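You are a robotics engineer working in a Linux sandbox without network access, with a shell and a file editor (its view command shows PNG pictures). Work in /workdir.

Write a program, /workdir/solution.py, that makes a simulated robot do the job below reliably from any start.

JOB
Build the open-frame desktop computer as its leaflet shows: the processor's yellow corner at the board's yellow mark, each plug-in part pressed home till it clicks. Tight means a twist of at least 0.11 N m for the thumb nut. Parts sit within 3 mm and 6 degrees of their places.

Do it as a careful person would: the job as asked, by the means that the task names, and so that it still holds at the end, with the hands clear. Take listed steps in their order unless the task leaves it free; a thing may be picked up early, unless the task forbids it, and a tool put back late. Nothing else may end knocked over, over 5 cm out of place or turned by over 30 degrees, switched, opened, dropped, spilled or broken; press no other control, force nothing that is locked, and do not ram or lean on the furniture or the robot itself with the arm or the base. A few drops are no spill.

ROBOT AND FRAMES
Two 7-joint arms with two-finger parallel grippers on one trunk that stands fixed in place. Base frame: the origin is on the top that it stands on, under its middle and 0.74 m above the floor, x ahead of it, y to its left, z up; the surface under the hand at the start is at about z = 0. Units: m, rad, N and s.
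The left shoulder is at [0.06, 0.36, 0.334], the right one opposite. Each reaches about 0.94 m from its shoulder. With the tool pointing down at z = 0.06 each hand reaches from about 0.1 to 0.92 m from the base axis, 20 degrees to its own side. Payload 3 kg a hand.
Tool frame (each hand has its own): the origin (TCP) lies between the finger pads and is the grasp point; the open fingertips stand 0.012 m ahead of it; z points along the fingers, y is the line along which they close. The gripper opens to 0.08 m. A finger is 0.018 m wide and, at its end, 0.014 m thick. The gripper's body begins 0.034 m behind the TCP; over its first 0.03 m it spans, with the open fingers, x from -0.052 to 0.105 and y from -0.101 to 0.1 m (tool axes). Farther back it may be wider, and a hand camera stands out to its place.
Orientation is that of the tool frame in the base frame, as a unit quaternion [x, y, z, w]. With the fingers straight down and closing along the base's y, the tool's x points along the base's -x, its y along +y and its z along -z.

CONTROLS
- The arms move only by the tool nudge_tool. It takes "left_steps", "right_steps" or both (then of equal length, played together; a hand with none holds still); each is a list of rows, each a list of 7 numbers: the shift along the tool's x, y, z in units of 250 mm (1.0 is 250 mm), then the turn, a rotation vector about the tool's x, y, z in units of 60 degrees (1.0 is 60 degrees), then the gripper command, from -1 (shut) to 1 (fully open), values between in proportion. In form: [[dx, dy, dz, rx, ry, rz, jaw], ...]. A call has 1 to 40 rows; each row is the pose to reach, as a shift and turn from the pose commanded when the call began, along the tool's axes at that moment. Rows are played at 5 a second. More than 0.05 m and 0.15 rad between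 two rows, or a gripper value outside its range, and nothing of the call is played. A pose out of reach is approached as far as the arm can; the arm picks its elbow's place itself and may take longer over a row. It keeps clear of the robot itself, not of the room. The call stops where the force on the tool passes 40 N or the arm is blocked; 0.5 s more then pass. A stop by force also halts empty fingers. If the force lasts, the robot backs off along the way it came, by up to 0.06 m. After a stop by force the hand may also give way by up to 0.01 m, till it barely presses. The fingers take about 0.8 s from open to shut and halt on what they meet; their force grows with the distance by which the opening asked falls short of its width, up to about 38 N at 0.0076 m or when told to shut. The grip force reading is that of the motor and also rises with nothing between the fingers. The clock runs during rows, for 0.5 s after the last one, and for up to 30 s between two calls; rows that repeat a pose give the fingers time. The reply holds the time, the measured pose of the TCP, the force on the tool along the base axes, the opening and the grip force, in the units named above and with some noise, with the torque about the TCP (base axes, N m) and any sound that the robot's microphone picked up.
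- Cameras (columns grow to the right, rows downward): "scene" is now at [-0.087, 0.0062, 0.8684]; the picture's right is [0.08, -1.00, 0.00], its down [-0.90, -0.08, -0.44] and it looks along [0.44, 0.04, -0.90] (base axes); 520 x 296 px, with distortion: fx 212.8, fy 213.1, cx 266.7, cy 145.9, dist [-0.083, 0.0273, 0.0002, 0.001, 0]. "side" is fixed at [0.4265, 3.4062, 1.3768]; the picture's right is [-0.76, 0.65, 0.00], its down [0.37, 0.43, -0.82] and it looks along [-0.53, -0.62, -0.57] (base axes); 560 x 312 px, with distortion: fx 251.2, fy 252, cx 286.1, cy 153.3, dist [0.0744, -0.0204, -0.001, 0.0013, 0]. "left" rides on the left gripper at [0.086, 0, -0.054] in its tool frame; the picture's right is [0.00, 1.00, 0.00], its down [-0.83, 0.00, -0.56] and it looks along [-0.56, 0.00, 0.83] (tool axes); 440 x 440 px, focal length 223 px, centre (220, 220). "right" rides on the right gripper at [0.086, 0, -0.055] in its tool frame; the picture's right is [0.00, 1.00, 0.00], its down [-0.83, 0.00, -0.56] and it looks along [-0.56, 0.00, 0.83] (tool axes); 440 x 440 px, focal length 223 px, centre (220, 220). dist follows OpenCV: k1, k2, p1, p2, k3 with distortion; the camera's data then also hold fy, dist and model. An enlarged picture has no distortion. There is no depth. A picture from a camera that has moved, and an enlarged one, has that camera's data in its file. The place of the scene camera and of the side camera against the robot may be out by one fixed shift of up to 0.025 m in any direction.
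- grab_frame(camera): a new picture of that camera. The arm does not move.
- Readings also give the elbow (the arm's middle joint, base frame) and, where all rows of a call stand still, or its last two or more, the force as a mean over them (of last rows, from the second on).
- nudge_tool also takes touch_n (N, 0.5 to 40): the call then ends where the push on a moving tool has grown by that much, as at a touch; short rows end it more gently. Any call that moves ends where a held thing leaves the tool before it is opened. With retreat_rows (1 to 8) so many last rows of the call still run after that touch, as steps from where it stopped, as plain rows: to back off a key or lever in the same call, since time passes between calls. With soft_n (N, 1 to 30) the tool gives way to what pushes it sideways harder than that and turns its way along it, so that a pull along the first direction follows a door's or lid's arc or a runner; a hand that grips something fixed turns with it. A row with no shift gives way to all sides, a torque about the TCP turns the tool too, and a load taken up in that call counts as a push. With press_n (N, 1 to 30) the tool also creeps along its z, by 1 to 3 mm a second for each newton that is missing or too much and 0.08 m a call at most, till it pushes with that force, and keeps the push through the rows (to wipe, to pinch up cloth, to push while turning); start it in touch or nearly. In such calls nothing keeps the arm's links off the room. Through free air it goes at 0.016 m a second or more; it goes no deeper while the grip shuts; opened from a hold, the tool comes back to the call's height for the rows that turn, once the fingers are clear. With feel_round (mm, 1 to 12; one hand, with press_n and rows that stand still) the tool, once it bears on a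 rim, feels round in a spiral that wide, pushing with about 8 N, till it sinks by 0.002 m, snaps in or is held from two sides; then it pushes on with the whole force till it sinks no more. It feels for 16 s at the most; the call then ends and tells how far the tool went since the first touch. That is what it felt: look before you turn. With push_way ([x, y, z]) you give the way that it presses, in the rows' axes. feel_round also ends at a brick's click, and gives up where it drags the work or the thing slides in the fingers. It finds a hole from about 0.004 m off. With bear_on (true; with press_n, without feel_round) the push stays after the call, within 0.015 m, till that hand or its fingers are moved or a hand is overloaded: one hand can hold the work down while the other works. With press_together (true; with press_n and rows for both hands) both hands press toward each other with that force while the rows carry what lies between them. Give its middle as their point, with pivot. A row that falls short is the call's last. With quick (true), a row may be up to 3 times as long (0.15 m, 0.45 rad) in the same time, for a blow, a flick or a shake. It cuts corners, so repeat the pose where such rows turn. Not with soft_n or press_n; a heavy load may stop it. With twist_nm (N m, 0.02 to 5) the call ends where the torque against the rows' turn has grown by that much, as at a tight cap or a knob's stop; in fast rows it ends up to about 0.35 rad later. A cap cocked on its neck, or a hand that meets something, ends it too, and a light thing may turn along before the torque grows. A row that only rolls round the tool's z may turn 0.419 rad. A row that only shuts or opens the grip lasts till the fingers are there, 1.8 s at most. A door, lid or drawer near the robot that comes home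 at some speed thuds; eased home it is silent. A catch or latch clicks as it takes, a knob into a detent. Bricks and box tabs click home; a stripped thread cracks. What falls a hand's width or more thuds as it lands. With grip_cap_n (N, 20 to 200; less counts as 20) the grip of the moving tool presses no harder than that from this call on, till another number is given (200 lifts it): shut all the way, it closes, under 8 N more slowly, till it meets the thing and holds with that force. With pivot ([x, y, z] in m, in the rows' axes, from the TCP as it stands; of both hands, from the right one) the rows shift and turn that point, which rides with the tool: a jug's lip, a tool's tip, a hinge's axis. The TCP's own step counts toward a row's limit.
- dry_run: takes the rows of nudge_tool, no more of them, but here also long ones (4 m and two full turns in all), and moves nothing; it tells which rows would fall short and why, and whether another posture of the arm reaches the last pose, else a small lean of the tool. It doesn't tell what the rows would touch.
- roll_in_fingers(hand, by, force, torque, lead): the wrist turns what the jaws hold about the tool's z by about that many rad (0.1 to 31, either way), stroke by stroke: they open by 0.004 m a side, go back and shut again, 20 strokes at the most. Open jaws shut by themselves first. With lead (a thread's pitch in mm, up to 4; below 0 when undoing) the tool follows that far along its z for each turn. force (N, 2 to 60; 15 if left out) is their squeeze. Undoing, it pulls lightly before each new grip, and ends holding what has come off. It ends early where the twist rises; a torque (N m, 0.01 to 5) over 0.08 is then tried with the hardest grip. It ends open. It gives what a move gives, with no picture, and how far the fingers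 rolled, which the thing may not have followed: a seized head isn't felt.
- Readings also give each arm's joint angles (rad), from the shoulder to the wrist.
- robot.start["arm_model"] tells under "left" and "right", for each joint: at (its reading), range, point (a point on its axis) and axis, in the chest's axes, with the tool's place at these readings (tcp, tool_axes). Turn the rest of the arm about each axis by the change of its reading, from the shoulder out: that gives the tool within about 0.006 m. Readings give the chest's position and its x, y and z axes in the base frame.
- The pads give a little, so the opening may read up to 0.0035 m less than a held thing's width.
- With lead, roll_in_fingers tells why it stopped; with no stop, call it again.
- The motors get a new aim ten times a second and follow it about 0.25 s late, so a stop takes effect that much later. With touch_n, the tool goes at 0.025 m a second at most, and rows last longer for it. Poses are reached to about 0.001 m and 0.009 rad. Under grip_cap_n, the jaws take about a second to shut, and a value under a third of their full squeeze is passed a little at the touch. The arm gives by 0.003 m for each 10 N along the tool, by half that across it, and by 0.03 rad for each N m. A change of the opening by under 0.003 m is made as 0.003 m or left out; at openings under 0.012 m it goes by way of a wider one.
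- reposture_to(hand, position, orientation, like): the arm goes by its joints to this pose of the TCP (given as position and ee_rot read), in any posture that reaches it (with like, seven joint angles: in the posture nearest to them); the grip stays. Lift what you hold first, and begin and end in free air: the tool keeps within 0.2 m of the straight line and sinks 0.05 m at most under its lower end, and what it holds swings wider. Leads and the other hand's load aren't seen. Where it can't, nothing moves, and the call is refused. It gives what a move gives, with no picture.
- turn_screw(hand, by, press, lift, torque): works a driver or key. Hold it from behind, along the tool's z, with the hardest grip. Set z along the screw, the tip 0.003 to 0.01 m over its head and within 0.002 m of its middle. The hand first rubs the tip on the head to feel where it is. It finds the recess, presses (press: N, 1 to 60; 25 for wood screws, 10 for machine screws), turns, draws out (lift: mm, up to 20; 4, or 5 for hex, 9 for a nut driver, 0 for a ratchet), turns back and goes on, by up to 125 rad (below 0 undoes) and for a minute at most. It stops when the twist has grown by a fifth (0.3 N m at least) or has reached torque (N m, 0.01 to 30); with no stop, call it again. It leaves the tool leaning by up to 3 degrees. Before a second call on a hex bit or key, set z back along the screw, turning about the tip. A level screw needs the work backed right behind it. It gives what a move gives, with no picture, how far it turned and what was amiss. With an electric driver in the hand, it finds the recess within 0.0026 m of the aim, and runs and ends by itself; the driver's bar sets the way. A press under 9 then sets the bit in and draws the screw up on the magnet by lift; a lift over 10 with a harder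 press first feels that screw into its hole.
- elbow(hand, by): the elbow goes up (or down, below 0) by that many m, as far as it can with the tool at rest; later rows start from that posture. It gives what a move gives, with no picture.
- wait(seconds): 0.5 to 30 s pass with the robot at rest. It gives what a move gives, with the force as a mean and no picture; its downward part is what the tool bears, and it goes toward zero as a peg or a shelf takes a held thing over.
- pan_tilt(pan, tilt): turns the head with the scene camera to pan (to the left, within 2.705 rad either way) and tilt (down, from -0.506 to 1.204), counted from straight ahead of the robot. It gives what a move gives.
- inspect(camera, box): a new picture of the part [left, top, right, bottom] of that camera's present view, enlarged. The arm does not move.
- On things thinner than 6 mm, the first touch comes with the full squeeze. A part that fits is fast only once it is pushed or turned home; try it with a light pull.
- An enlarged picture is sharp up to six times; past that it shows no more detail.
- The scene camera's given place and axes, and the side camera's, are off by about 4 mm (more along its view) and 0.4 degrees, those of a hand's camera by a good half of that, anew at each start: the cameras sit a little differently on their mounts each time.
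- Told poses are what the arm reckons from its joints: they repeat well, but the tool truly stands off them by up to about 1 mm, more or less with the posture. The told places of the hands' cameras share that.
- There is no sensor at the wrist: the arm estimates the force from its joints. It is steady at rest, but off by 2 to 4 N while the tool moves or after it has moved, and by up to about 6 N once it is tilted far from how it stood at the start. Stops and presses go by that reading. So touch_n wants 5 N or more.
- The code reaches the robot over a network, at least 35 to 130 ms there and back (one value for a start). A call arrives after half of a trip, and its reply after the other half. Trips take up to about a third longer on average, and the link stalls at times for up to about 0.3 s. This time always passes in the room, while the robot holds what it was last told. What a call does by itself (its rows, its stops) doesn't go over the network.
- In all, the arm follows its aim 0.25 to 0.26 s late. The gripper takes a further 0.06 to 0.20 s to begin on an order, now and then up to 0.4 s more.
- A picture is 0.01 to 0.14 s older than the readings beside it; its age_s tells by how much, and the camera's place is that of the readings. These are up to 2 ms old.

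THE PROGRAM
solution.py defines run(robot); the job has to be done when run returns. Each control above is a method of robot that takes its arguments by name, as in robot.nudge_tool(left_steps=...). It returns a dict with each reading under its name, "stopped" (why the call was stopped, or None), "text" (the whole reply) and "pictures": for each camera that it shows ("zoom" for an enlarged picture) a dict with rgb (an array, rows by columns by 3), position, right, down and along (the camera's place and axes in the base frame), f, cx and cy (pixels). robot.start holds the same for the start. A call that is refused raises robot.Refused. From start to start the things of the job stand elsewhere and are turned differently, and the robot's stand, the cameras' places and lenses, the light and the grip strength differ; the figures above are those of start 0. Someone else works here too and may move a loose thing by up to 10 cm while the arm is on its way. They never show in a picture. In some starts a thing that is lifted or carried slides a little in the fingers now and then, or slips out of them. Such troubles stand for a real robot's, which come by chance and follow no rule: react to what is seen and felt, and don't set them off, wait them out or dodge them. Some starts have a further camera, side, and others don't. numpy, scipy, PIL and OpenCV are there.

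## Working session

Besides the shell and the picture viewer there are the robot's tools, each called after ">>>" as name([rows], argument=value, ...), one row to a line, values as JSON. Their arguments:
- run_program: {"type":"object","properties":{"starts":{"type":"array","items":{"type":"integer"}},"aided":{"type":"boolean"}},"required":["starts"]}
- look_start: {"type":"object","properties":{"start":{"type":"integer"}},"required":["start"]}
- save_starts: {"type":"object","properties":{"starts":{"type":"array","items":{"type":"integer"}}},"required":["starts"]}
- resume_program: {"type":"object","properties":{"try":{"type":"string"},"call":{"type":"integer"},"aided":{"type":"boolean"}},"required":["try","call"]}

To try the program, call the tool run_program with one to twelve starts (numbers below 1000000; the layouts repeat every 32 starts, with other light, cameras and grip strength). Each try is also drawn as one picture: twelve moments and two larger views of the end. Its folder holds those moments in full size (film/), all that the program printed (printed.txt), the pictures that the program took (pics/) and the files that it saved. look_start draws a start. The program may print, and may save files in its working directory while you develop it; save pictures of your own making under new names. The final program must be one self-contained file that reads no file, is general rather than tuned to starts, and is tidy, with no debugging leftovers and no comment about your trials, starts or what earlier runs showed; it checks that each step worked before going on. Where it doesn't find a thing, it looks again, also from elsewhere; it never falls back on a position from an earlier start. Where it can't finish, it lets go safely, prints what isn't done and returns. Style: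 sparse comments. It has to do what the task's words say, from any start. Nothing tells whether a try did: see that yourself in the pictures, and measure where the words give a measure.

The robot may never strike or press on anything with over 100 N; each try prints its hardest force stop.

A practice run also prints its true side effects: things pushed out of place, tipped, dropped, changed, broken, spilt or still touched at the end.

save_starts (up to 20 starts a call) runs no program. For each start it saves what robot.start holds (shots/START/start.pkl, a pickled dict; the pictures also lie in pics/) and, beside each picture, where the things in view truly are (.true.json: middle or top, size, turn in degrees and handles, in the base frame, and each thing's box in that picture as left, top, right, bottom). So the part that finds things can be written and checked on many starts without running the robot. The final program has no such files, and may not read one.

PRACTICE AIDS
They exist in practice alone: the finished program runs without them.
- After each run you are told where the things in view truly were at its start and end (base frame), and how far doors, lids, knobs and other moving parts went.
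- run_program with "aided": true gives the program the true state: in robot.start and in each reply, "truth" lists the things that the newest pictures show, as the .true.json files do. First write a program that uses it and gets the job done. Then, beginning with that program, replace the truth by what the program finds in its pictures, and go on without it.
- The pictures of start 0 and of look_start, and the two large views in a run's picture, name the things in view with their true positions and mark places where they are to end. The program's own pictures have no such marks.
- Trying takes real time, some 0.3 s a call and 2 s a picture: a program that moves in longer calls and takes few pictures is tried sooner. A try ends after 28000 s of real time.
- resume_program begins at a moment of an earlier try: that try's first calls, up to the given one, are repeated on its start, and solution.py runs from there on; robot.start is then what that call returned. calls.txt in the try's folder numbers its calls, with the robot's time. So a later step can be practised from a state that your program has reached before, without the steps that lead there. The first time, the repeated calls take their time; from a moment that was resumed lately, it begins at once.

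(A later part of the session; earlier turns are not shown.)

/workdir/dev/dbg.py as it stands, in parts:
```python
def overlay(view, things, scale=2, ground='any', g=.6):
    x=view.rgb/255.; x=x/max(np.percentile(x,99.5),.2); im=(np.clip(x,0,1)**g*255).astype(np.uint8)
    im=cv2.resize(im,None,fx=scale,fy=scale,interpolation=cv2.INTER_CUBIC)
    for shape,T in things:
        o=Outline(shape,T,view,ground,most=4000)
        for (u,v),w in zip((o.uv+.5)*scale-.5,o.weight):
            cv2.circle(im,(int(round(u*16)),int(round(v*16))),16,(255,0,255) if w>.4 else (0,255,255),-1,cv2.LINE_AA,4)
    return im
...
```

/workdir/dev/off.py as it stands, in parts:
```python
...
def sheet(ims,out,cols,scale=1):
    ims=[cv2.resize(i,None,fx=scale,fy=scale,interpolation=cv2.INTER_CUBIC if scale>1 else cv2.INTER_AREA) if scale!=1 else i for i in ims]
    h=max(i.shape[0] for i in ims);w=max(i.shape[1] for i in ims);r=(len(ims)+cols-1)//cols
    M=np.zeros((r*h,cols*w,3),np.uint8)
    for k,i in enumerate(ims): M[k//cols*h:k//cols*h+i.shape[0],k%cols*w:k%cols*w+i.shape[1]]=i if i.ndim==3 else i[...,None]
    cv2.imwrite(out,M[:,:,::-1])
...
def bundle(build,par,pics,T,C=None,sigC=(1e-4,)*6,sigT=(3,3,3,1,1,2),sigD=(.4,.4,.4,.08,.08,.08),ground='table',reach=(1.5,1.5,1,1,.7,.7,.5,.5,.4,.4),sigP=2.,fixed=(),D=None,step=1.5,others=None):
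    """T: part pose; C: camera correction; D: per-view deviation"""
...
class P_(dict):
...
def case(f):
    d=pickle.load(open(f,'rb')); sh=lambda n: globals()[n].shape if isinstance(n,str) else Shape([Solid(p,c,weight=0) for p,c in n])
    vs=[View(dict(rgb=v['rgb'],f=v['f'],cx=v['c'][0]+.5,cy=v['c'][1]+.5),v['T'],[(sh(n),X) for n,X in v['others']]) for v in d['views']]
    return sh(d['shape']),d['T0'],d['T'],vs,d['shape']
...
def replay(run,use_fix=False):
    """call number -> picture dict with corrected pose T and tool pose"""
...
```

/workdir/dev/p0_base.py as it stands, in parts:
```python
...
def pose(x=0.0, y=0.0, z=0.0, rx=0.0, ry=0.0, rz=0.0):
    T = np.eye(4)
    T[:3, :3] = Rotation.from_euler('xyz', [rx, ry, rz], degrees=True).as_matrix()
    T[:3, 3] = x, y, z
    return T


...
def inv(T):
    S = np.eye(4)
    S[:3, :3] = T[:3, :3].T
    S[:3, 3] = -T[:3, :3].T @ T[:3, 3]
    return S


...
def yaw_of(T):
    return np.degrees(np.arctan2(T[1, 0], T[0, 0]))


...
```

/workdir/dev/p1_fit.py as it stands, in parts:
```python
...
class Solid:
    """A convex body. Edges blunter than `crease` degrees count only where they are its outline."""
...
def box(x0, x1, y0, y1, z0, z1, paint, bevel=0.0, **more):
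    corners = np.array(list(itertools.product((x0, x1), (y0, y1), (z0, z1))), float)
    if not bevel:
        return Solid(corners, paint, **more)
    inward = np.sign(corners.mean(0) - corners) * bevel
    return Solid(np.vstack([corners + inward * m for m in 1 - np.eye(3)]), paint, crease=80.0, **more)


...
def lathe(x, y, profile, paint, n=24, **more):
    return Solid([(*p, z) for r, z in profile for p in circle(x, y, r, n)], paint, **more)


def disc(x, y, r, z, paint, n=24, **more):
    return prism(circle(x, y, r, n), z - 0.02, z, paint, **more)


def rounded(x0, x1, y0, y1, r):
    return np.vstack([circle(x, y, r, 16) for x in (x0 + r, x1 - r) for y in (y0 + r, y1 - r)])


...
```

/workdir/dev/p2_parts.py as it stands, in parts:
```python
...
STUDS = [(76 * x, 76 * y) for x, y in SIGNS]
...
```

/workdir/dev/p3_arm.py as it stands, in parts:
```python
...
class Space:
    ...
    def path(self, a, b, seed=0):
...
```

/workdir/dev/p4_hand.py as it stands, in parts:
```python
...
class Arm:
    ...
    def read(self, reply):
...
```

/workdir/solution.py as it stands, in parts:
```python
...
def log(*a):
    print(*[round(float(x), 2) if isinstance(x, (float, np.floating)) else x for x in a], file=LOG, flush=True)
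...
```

```bash
cd /workdir; cat > t6.py <<'E'
import sys; sys.path.insert(0,'dev')
from off import *
import re
def cv(v): return dict(rgb=v.rgb,f=v.f,cx=v.c[0]+.5,cy=v.c[1]+.5,T=v.T,others=v.others)
def build(p):
    p=P_(p)
    return [Solid([(x,y,z) for inset,z in((0,p.z0),(0,p.top-p.bv),(p.bv,p.top)) for x,y in rounded(-p.h+inset,p.h-inset,-p.h+inset,p.h-inset,p.r-inset)],'frame',crease=80),box(-p.sx,p.sx,p.s0,p.s1,p.top,p.top+.2,'stripe')]+[lathe(x,y,[(p.sr,p.top),(p.sr,p.c0),(p.r1,p.st)],'white',16) for x,y in STUDS]
par=dict(h=107.5,r=11.8,z0=1.5,top=12,bv=.5,sx=100.4,s0=-105.4,s1=-97.7,sr=2.07,c0=35.7,r1=1.,st=38)
P=[]
for n in('070','096','121','146','171'):
    sh,T0,T,vs,_=case(f'runs/016_start0/{n}_base.pk'); P+=[cv(v) for v in vs]
T=pose(*T[:2,3],0,rz=yaw_of(T))
par,T,C,D,views,shape=bundle(build,par,P,T,sigT=(3,3,.01,.01,.01,2),sigD=(.6,.6,.6,.15,.15,.15),fixed=('bv',))
for s,T0 in((0,pose(363,80,0,rz=-91.3)),(1,pose(353,-61,0,rz=-87.5)),(3,pose(298,50,0,rz=-86.6))):
    R=list(replay(f'014_start{s}',True).values()); L=open(f'runs/014_start{s}/log.txt').read()
    sh={k:np.mean([np.array(m.split(),float) for m in re.findall(r'calibration %s \[(.*?)\]'%k,L)],0)-(.4,0,0) for k in('left','right')}
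    R=list(replay(f'014_start{s}').values())[-6:]
    for i,c in enumerate(R): c['T']=c['tool']@pose(*-sh['left' if i<3 else 'right'])@inv(c['tool'])@c['T']
    bundle(build,par,R,T0,sigT=(3,3,.01,.01,.01,2),sigD=(.6,.6,.6,.15,.15,.15),fixed=('bv',),reach=(3,3,2,1.5,1,1,.7,.7,.5,.5))
sheet([overlay(v,[(shape,T)],1.) for v in views[:8]],'v/a.png',4,.9)
E
python3 t6.py
```

```text
h=107.15 r=11.49 z0=1.41? top=12.24? sx=100.32 s0=-105.21 s1=-97.61 sr=2.12 c0=36.88? r1=1.05 st=38.33?
T [362.39, 79.21, 0.0, -0.0, -0.0, -91.47] C [-0. -0.  0. -0.  0.  0.] score 0.82
h=106.97 r=11.86? z0=2.55? top=12.34? sx=100.80? s0=-105.35 s1=-96.87 sr=2.21 c0=36.85? r1=1.57? st=38.20?
T [362.45, 79.64, 0.0, -0.0, -0.0, -91.46] C [ 0. -0. -0. -0.  0.  0.] score 0.72
h=106.93 r=12.22? z0=2.32? top=12.46? sx=100.75? s0=-105.36 s1=-97.10 sr=2.16 c0=37.03? r1=1.30? st=38.57?
T [352.64, -60.72, 0.0, -0.0, -0.0, -87.41] C [-0. -0. -0. -0.  0.  0.] score 0.73
h=106.97 r=11.60? z0=1.61? top=11.89? sx=100.70? s0=-105.55 s1=-97.01 sr=2.28 c0=36.40? r1=0.95? st=38.59?
T [297.4, 50.38, -0.0, -0.0, -0.0, -86.56] C [ 0. -0. -0. -0.  0.  0.] score 0.71
```

View /workdir/v/a.png

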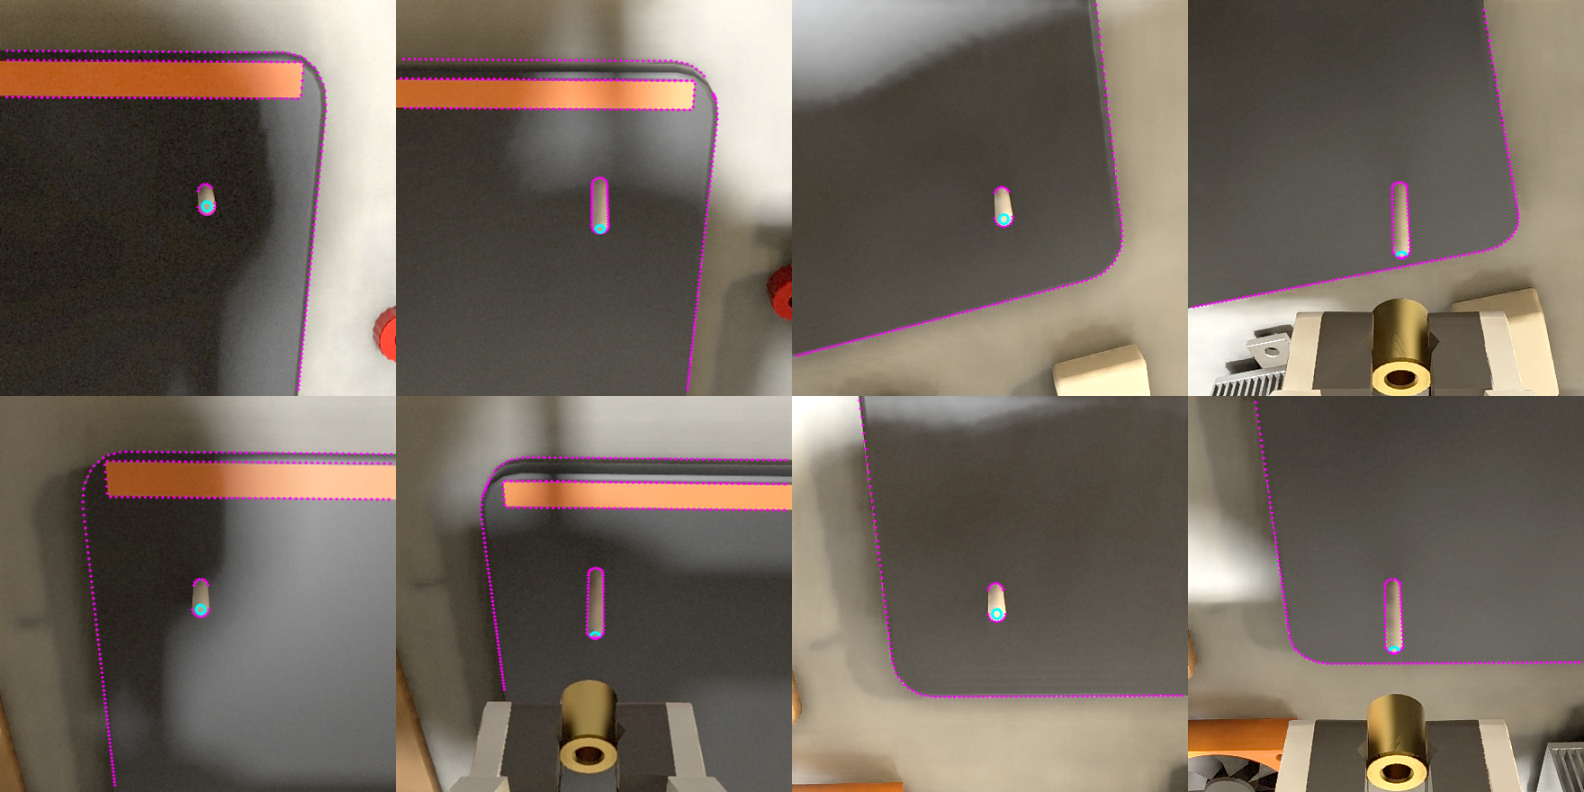

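```bash
cd /workdir; cat > t6.py <<'E'
import sys; sys.path.insert(0,'dev')
from off import *
def cv(v): return dict(rgb=v.rgb,f=v.f,cx=v.c[0]+.5,cy=v.c[1]+.5,T=v.T,others=v.others)
ims=[]
def b(paint):
  def build(p):
    p=P_(p)
    return [lathe(0,0,[(p.r-p.b0,0),(p.r,p.b0),(p.r,p.h-p.b),(p.r-p.b,p.h)],paint,32,crease=40),disc(0,0,p.m,p.h+.03,'mouth',20)]
  return build
for n,par,paint in [(k,dict(r=6,b0=.5,b=.6,h=14,m=3.1),'gold') for k in('085_loc','110_loc','136_loc')]+[('183_loc',dict(r=7.9,b0=.5,b=.6,h=10,m=3.1),'red')]:
    sh,T0,T,vs,_=case(f'runs/016_start0/{n}.pk')
    par,T,C,D,views,shape=bundle(b(paint),par,[cv(v) for v in vs],T,sigT=(3,3,.5,.01,.01,.01),sigD=(.5,.5,.4,.05,.05,.05),step=.7,sigP=.4,reach=(1,1,.7,.5,.4,.3,.3,.2,.2),fixed=('h',))
    ims+=[overlay(v,[(shape,T)],1.) for v in views]
sheet(ims,'v/a.png',4,.9)
E
python3 t6.py
```

```text
r=6.04 b0=0.41 b=0.52 m=3.19
T [514.86, 215.42, 0.58, -0.05, -0.03, -45.0] C [ 0. -0.  0.  0.  0.  0.] score 0.72
r=5.99 b0=0.33 b=0.47 m=2.65
T [186.4, 147.83, 0.22, -0.1, 0.11, 0.0] C [-0. -0.  0. -0. -0. -0.] score 0.65
r=5.95 b0=1.00 b=0.00 m=2.63
T [544.45, 465.1, 0.91, 0.08, -0.31, -0.01] C [ 0.  0. -0. -0.  0.  0.] score 0.78
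r=7.93 b0=1.16 b=0.09 m=2.52
T [343.29, 473.1, 0.13, 0.04, 0.05, 0.01] C [-0.  0. -0.  0.  0.  0.] score 0.60
```

View /workdir/v/a.png

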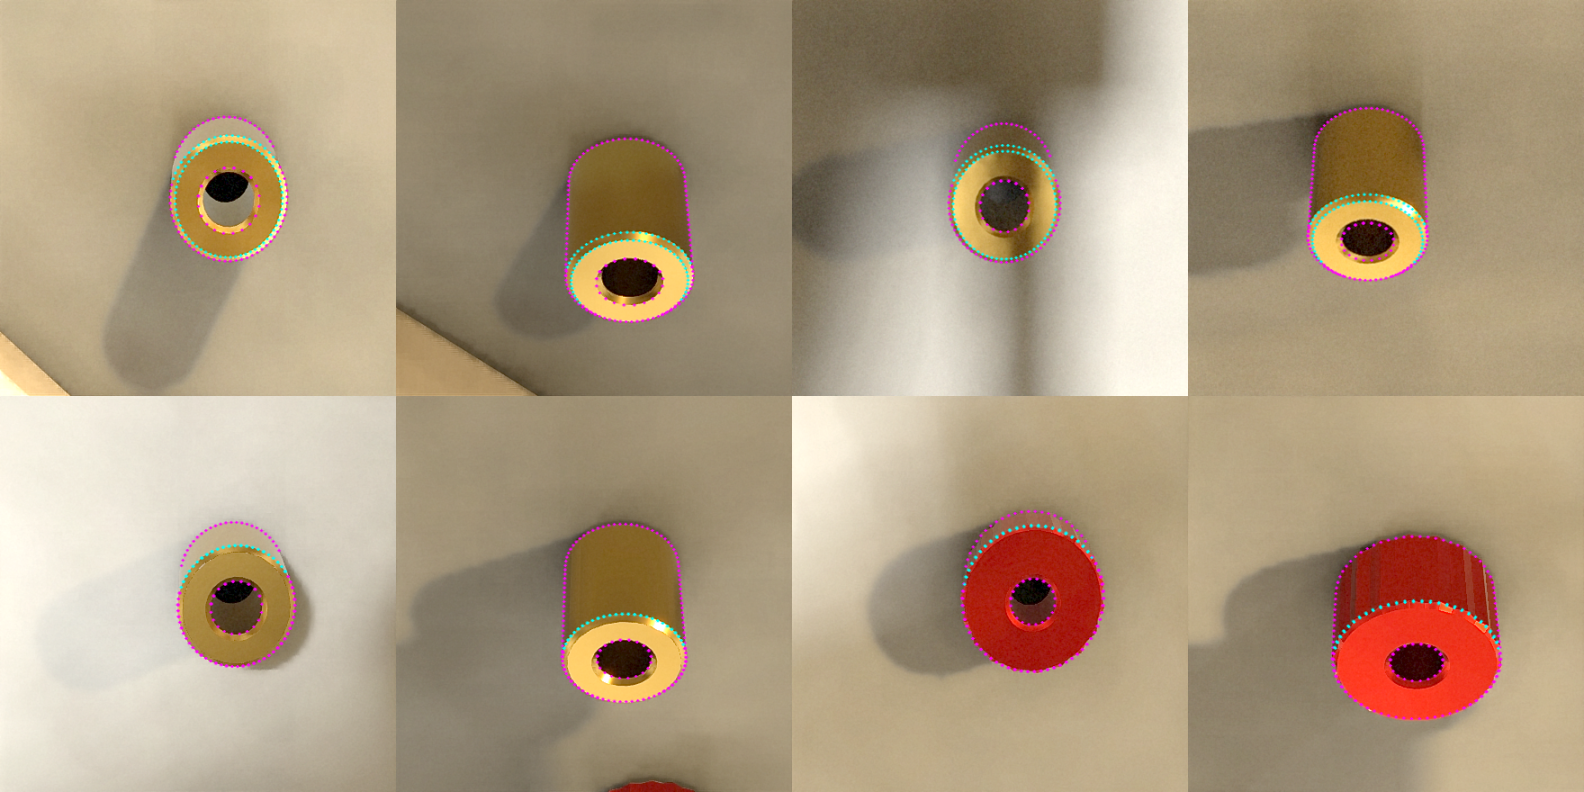

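```bash
cd /workdir && ls && ls dev && wc -l dev/*.py && cat mk.py
```

```text
dev
mk.py
mont.py
pics
runs
sh.py
shots
solution.py
start0
t1.py
t10.py
t11.py
t12.py
t13.py
t14.py
t2.py
t3.py
t4.py
t5.py
t6.py
t7.py
t8.py
t9.py
tr.py
v
arm1.py
dbg.py
dev.py
e1.py
e2.py
kin0.py
lib0.py
m1.py
m2.py
off.py
p0_base.py
p1_fit.py
p2_find.py
p2_parts.py
p3_arm.py
p4_hand.py
p5_bench.py
p6_grip.py
p7_job.py
   53 dev/arm1.py
   10 dev/dbg.py
   61 dev/dev.py
   23 dev/e1.py
   18 dev/e2.py
   35 dev/kin0.py
   36 dev/lib0.py
   23 dev/m1.py
   20 dev/m2.py
  131 dev/off.py
   74 dev/p0_base.py
  292 dev/p1_fit.py
  162 dev/p2_find.py
  126 dev/p2_parts.py
  180 dev/p3_arm.py
  237 dev/p4_hand.py
  178 dev/p5_bench.py
  122 dev/p6_grip.py
  129 dev/p7_job.py
 1910 total
"""mk.py final | mk.py dev [main.py] [TRY LABEL]"""
import sys,glob,base64,pickle,re
parts=sorted(glob.glob('dev/p[0-9]_*.py'))
src=''.join(open(p).read() for p in parts)
if sys.argv[1]=='final':
    src=''.join(l for l in src.splitlines(True) if not l.rstrip().endswith('#dbg'))
    src=src.rstrip()+'\n'
else:
    src+='\n'+open('dev/dev.py').read()+'\nSTATE = None\n'
    if len(sys.argv)>4:
        d=open(f'runs/{sys.argv[3]}/ck_{sys.argv[4]}.pk','rb').read()
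        src+='STATE = base64.b64decode(%r)\n'%base64.b64encode(d).decode(); print('try',sys.argv[3],'call',pickle.loads(d)[0])
    src+=open('dev/'+sys.argv[2]).read()
open('solution.py','w').write(src); compile(src,'solution.py','exec')
```

```bash
cd /workdir && cat dev/p0_base.py dev/p1_fit.py
```

```text
"""Builds the open-frame desktop computer. Lengths are in mm, angles in degrees unless named otherwise."""
import functools
import itertools

import cv2
import numpy as np
from scipy.ndimage import median_filter, percentile_filter
from scipy.optimize import least_squares
from scipy.spatial import ConvexHull
from scipy.spatial.transform import Rotation

norm = np.linalg.norm


class Trouble(Exception):
    pass


# ---------------------------------------------------------------- poses

def pose(x=0.0, y=0.0, z=0.0, rx=0.0, ry=0.0, rz=0.0):
    T = np.eye(4)
    T[:3, :3] = Rotation.from_euler('xyz', [rx, ry, rz], degrees=True).as_matrix()
    T[:3, 3] = x, y, z
    return T


def twist(v):
    T = np.eye(4)
    T[:3, :3] = Rotation.from_rotvec(v[3:], degrees=True).as_matrix()
    T[:3, 3] = v[:3]
    return T


def untwist(T):
    return np.r_[T[:3, 3], Rotation.from_matrix(T[:3, :3]).as_rotvec(degrees=True)]


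def inv(T):
    S = np.eye(4)
    S[:3, :3] = T[:3, :3].T
    S[:3, 3] = -T[:3, :3].T @ T[:3, 3]
    return S


def apply(T, P):
    return np.asarray(P, float) @ T[:3, :3].T + T[:3, 3]


def shifted(T, x=0.0, y=0.0, z=0.0):
    return pose(x, y, z) @ T


def yaw_of(T):
    return np.degrees(np.arctan2(T[1, 0], T[0, 0]))


def tilt_of(T):
    return np.degrees(np.arccos(np.clip(T[2, 2], -1, 1)))


def wrap(angle, period=360.0):
    return (angle + period / 2) % period - period / 2


def unit(v):
    return v / np.maximum(norm(v, axis=-1, keepdims=True), 1e-9)


def gap(A, B):
    d = untwist(inv(A) @ B)
    return norm(d[:3]), norm(d[3:])


# ---------------------------------------------------------------- shapes and their fit to pictures

def features(rgb):
    c = np.log(np.asarray(rgb, np.float32) + 12)
    r, g, b = c[..., 0], c[..., 1], c[..., 2]
    return np.stack([0.3 * r + 0.5 * g + 0.2 * b, r - g, 0.5 * (r + g) - b], -1)


# Tones as `features` gives them: brightness, red against green, yellow against blue.
PAINT = dict(
    any=None, table=(4.78, 0.02, 0.06), frame=(3.97, 0, -0.05), stripe=(4.75, 0.58, 0.68), pcb=(4.25, -0.38, 0.08),
    gold=(4.7, 0.22, 0.7), cream=(5.15, 0.03, 0.13), black=(4.0, 0, 0.02), steel=(5.0, 0.03, 0.08),
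    red=(4.15, 1.3, 0.8), teal=(4.2, -1.15, -0.48), orange=(4.9, 0.62, 0.87), purple=(4.4, 0.7, -0.5),
    yellow=(5.1, 0.25, 1.15), rack=(4.75, 0.32, 0.61), white=(5.38, 0.03, 0.09), blue=(4.1, -0.35, -0.6),
    green=(4.6, -0.8, 0.25), fins=(4.8, 0.03, 0.08), mouth=None, finger=None)
PAINTS = list(PAINT)
TONES = np.array([c or (0, 0, 0) for c in PAINT.values()])
KNOWN = np.array([c is not None for c in PAINT.values()])
TELLING = KNOWN & np.array([p != 'steel' for p in PAINTS])
PALE = np.array([p in ('cream', 'white') for p in PAINTS])


class Solid:
    """A convex body. Edges blunter than `crease` degrees count only where they are its outline."""

    def __init__(self, points, paint, crease=40.0, weight=1.0):
        self.points = np.asarray(points, float)
        self.paint, self.crease, self.weight = paint, crease, weight
        hull = ConvexHull(self.points)
        planes = hull.equations
        self.planes = planes[np.unique(planes.round(5), axis=0, return_index=True)[1]]
        self.edges = []
        for i, (corners, others) in enumerate(zip(hull.simplices, hull.neighbors)):
            for k, j in enumerate(others):
                if j > i and planes[i, :3] @ planes[j, :3] < 0.99999:
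                    self.edges.append((*self.points[np.delete(corners, k)], planes[i, :3], planes[j, :3]))

    def moved(self, T):
        return Solid(apply(T, self.points), self.paint, self.crease, self.weight)


def box(x0, x1, y0, y1, z0, z1, paint, bevel=0.0, **more):
    corners = np.array(list(itertools.product((x0, x1), (y0, y1), (z0, z1))), float)
    if not bevel:
        return Solid(corners, paint, **more)
    inward = np.sign(corners.mean(0) - corners) * bevel
    return Solid(np.vstack([corners + inward * m for m in 1 - np.eye(3)]), paint, crease=80.0, **more)


def prism(outline, z0, z1, paint, **more):
    return Solid([(x, y, z) for x, y in outline for z in (z0, z1)], paint, **more)


def circle(x, y, r, n=24):
    a = np.arange(n) * 2 * np.pi / n
    return np.c_[x + r * np.cos(a), y + r * np.sin(a)]


def lathe(x, y, profile, paint, n=24, **more):
    return Solid([(*p, z) for r, z in profile for p in circle(x, y, r, n)], paint, **more)


def disc(x, y, r, z, paint, n=24, **more):
    return prism(circle(x, y, r, n), z - 0.02, z, paint, **more)


def rounded(x0, x1, y0, y1, r):
    return np.vstack([circle(x, y, r, 16) for x in (x0 + r, x1 - r) for y in (y0 + r, y1 - r)])


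class Shape:
    def __init__(self, solids, step=2.0):
        self.solids = list(solids)
        self.planes = np.vstack([s.planes for s in self.solids])
        self.first = np.cumsum([0] + [len(s.planes) for s in self.solids])
        self.paint = np.array([PAINTS.index(s.paint) for s in self.solids])
        self.middles = np.array([s.points.mean(0) for s in self.solids])
        self.radii = np.array([norm(s.points - m, axis=1).max() for s, m in zip(self.solids, self.middles)])
        self.points = np.vstack([s.points for s in self.solids])
        self.middle, self.half = (self.points.min(0) + self.points.max(0)) / 2, np.ptp(self.points, axis=0) / 2
        rows = []
        for i, s in enumerate(self.solids):
            for a, b, n1, n2 in s.edges:
                length = norm(b - a)
                if length > 0.25 and s.weight:
                    n = max(1, round(length / step))
                    sharp = n1 @ n2 < np.cos(np.radians(s.crease))
                    share = s.weight * min(1.0, 1.5 * length / n / step)
                    rows += [np.r_[a + (b - a) * (k + 0.5) / n, (b - a) / length, n1, n2, sharp, share, i]
                             for k in range(n)]
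        self.samples = np.array(rows).reshape(-1, 15)

    def distance(self, P):
        """A lower bound on each point's distance; below zero inside."""
        return np.maximum.reduceat(P @ self.planes[:, :3].T + self.planes[:, 3], self.first[:-1], axis=1).min(1)

    def cast(self, eye, rays):
        """Distance, paint and face normal of the first hit of each unit ray."""
        far = np.full(len(rays), np.inf)
        paint, normal = np.zeros(len(rays), int), np.zeros((len(rays), 3))
        to = self.middles - eye
        near = (to * to).sum(1) - (rays @ to.T) ** 2 < self.radii ** 2
        for i in np.flatnonzero(near.any(0)):
            ids = np.flatnonzero(near[:, i])
            planes = self.planes[self.first[i]:self.first[i + 1]]
            slope = rays[ids] @ planes[:, :3].T
            t = -(planes[:, :3] @ eye + planes[:, 3]) / np.where(np.abs(slope) < 1e-9, 1e-9, slope)
            entry = np.where(slope < -1e-9, t, -np.inf)
            face, enter = entry.argmax(1), entry.max(1)
            hit = (enter < np.where(slope >= -1e-9, t, np.inf).min(1)) & (enter > 0) & (enter < far[ids])
            far[ids[hit]], paint[ids[hit]], normal[ids[hit]] = enter[hit], self.paint[i], planes[face[hit], :3]
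        return far, paint, normal


class View:
    """A picture with its camera's pose T, and the (shape, pose) pairs known to stand in it."""

    def __init__(self, picture, T, others=()):
        self.rgb = np.ascontiguousarray(picture['rgb'], np.uint8)
        self.f, self.c = picture['f'], np.array([picture['cx'], picture['cy']]) - 0.5
        self.T, self.others, self.moving = T, list(others), {}
        self.size = np.array(self.rgb.shape[1::-1])
        self.blurred = {}

    def tones(self, blur):
        if blur not in self.blurred:
            self.blurred[blur] = features(cv2.GaussianBlur(self.rgb.astype(np.float32), (0, 0), blur))
        return self.blurred[blur]

    def project(self, P):
        Q = apply(inv(self.T), P)
        return Q[..., :2] / np.maximum(Q[..., 2:], 1.0) * self.f + self.c

    def rays(self, uv):
        xy = (np.asarray(uv, float) - self.c) / self.f
        return unit(np.concatenate([xy, np.ones_like(xy[..., :1])], -1) @ self.T[:3, :3].T)

    def on_level(self, uv, z):
        rays = self.rays(uv)
        return self.T[:3, 3] + rays * ((z - self.T[2, 3]) / np.minimum(rays[..., 2:], -1e-3))

    def inside(self, uv, margin=2.0):
        return ((uv >= margin) & (uv <= self.size - 1 - margin)).all(-1)

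    def sample(self, uv, blur=0.8):
        flat = uv.reshape(-1, 2).astype(np.float32)
        grid = np.vstack([flat, np.zeros((256 - len(flat) % 256, 2), np.float32)]).reshape(-1, 256, 2)
        out = cv2.remap(self.tones(blur), grid, None, cv2.INTER_LINEAR, borderMode=cv2.BORDER_REPLICATE)
        return out.reshape(-1, 3)[:len(flat)].reshape(*uv.shape[:-1], 3)

    def cast(self, uv, things):
        rays = self.rays(uv)
        far, paint = np.full(len(rays), np.inf), np.zeros(len(rays), int)
        normal, which = np.zeros((len(rays), 3)), np.full(len(rays), -1)
        for i, (shape, T) in enumerate(things):
            d, p, n = shape.cast(apply(inv(T), self.T[:3, 3]), rays @ T[:3, :3])
            hit = d < far
            far[hit], paint[hit], normal[hit], which[hit] = d[hit], p[hit], n[hit] @ T[:3, :3].T, i
        return far, paint, normal, which


class Outline:
    """The edges that a shape at pose T shows in a view, with the change of tone expected across each."""

    def __init__(self, shape, T, view, ground='any', most=900):
        s = shape.samples
        sight = apply(inv(T), view.T[:3, 3]) - s[:, :3]
        a, b = (s[:, 6:9] * sight).sum(1) > 0, (s[:, 9:12] * sight).sum(1) > 0
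        keep = ((a != b) | (a & b & (s[:, 12] > 0))) & view.inside(view.project(apply(T, s[:, :3])), 4)
        s = s[keep]
        if len(s) > most:
            s = s[np.random.default_rng(0).choice(len(s), most, replace=False)]
        P = apply(T, s[:, :3])
        uv = view.project(P)
        along = view.project(apply(T, s[:, :3] + s[:, 3:6])) - uv
        across = unit(along) @ np.array([[0.0, 1.0], [-1.0, 0.0]])
        far = norm(P - view.T[:3, 3], axis=1)
        aside = np.maximum(0.8, 0.15 * view.f / far)[:, None] * across
        things = [(shape, T)] + view.others
        (d1, p1, n1, w1), (d2, p2, n2, w2) = (view.cast(uv + k * aside, things) for k in (-1, 1))
        slack = 1.0 + 4 * far / view.f
        own = ((w1 == 0) & (d1 < far + 3 * slack)) | ((w2 == 0) & (d2 < far + 3 * slack))
        seen = own & (view.cast(uv, things)[0] > far - 0.6) & (np.minimum(d1, d2) > far - 3 * slack)
        p1, p2 = (np.where(w < 0, PAINTS.index(ground), p) for p, w in ((p1, w1), (p2, w2)))
        flush = (p1 == p2) & ((n1 * n2).sum(1) > 0.9)
        keep = seen & ~flush & (norm(along, axis=1) > 0.3 * view.f / far)
        change = (TONES[p2] - TONES[p1]) * (KNOWN[p1] & KNOWN[p2])[:, None]
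        change[:, 0] *= (PALE[p1] | PALE[p2]) & (np.abs(change[:, 0]) > 0.7)
        self.view, self.points, self.uv, self.across = view, s[keep, :3], uv[keep], across[keep]
        self.change = (unit(change) * (norm(change, axis=1) > 0.3)[:, None])[keep]
        self.weight = (s[:, 13] * np.where(p1 == p2, 0.35, 1.0))[keep]
        self.scale = (view.f / far)[keep]
        self.samples = s[keep]

    def strength(self, step):
        """How well changes of tone `step` (samples, places, 3) pass for these edges."""
        size = norm(step, axis=-1)
        agree = (step * self.change[:, None]).sum(-1) / (size + 1e-6)
        signed = self.change.any(1)[:, None]
        return size * np.where(signed, np.clip(0.45 + agree, 0, 1), 1.0)

    def profile(self, reach, stride):
        k = np.arange(-reach - 1, reach + 2) * stride
        tones = self.view.sample(self.uv[:, None] + k[:, None] * self.across[:, None], round(0.7 * stride, 1))
        return self.strength(tones[:, 2:] - tones[:, :-2])

    def slopes(self, T, axes):
        """Pixels that each edge moves across itself per mm or degree of a twist in the frame `axes`."""
        P = apply(inv(axes) @ T, self.points)
        return np.stack([((self.view.project(apply(axes @ twist(0.05 * e), P)) - self.uv) * self.across).sum(1)
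                         for e in np.eye(6)], 1) / 0.05


def soft(strength):
    return strength ** 2 / (strength ** 2 + 0.12 ** 2)


def peaks(outline, reach, stride):
    r = outline.profile(reach + 1, stride)
    left, mid, right = r[:, :-2], r[:, 1:-1], r[:, 2:]
    k = np.arange(-reach, reach + 1)
    value = np.where((mid >= left) & (mid > right), mid / (mid + 0.25) * np.exp(-(k / reach) ** 2), 0)
    i, j = np.arange(len(r)), value.argmax(1)
    a, b, c = left[i, j], mid[i, j], right[i, j]
    return (k[j] + 0.5 * (c - a) / np.maximum(2 * b - a - c, 1e-6)) * stride, soft(b) * (value[i, j] > 0)


class Fit:
    def __init__(self, T, score, count):
        self.T, self.score = T, score * count / (count + 4)


def refine(shape, T, views, free, ground='any', frame=None, reach=(1.5, 0.8, 0.5, 0.4)):
    """Least-squares fit of the edges. `free`: how far the pose may be off along the six axes of `frame`."""
    free = np.maximum(np.array(free, float), 1e-4)
    local = pose(*shape.middle) if frame is None else inv(T) @ frame
    total, score, count = np.zeros(6), 0.0, 0.0
    for span in reach:
        outlines = [o for o in (Outline(shape, T, v, ground) for v in views) if len(o.uv) > 3]
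        if not outlines:
            return Fit(T, 0.0, 0.0)
        axes, rows = T @ local, []
        for o in outlines:
            pixels = max(2.0, span * np.median(o.scale))
            stride = max(1.0, round(pixels / 6))
            offset, found = peaks(o, int(np.ceil(pixels / stride)), stride)
            trust = np.full(len(o.uv), min(1.0, 100 / o.weight.sum()) / (0.4 * max(1.0, span * np.median(o.scale))) ** 2)
            rows.append(np.c_[o.slopes(T, axes), offset, found, o.weight, trust, np.full(len(o.uv), pixels)])
        rows = np.vstack(rows)
        J, (offset, found, weight, trust, pixels) = rows[:, :6], rows[:, 6:].T
        step = np.zeros(6)
        for width in (1.0, 0.6, 0.4, 0.3, 0.3):
            w = trust * weight * found / (1 + ((offset - J @ step) / (width * pixels)) ** 2) ** 2
            step = np.linalg.solve(J.T * w @ J + np.diag(free ** -2.0), J.T * w @ offset - total / free ** 2)
        T, total = axes @ twist(step) @ inv(local), total + step
        good = found * np.exp(-((offset - J @ step) / (0.6 * pixels)) ** 2)
        score, count = (weight * good).sum() / weight.sum(), weight.sum()
    return Fit(T, score, count)


def scan(shape, T, views, shifts, ground='any', grain=1.0, most=300):
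    """Scores the shape at pose T moved by each of `shifts`; `grain` is their spacing."""
    total, count = np.zeros(len(shifts)), 8.0
    for view in views:
        o = Outline(shape, T, view, ground, most)
        if len(o.uv) < 4:
            continue
        stride = max(1.0, round(0.6 * grain * np.median(o.scale)))
        uv = view.project(apply(T, o.points)[:, None] + shifts)
        a, b = (view.sample(uv + k * stride * o.across[:, None], round(0.7 * stride, 1)) for k in (-1, 1))
        total += o.weight @ (soft(0.6 * o.strength(b - a)) * view.inside(uv))
        count += o.weight.sum()
    return total / count


def grid(spans, grain):
    return np.array(list(itertools.product(*(np.arange(-round(s / grain), round(s / grain) + 1) * grain
                                             for s in spans))))


def search(shape, guesses, views, shifts, free, ground='any', grain=1.0, frame=None, tries=3):
    """Tries each guess at each shift and refines the best few."""
    ranked = []
    for T in guesses:
        scores = scan(shape, T, views, shifts, ground, grain)
        ranked.append((scores.max(), shifted(T, *shifts[scores.argmax()])))
    ranked.sort(key=lambda pair: -pair[0])
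    reach = tuple(r for r in (4.0, 2.5) if r < 1.6 * grain) + (1.5, 0.8, 0.5, 0.4)
    fits = [refine(shape, T, views, free, ground, frame, reach) for _, T in ranked[:tries]]
    return max(fits, key=lambda fit: fit.score)
```

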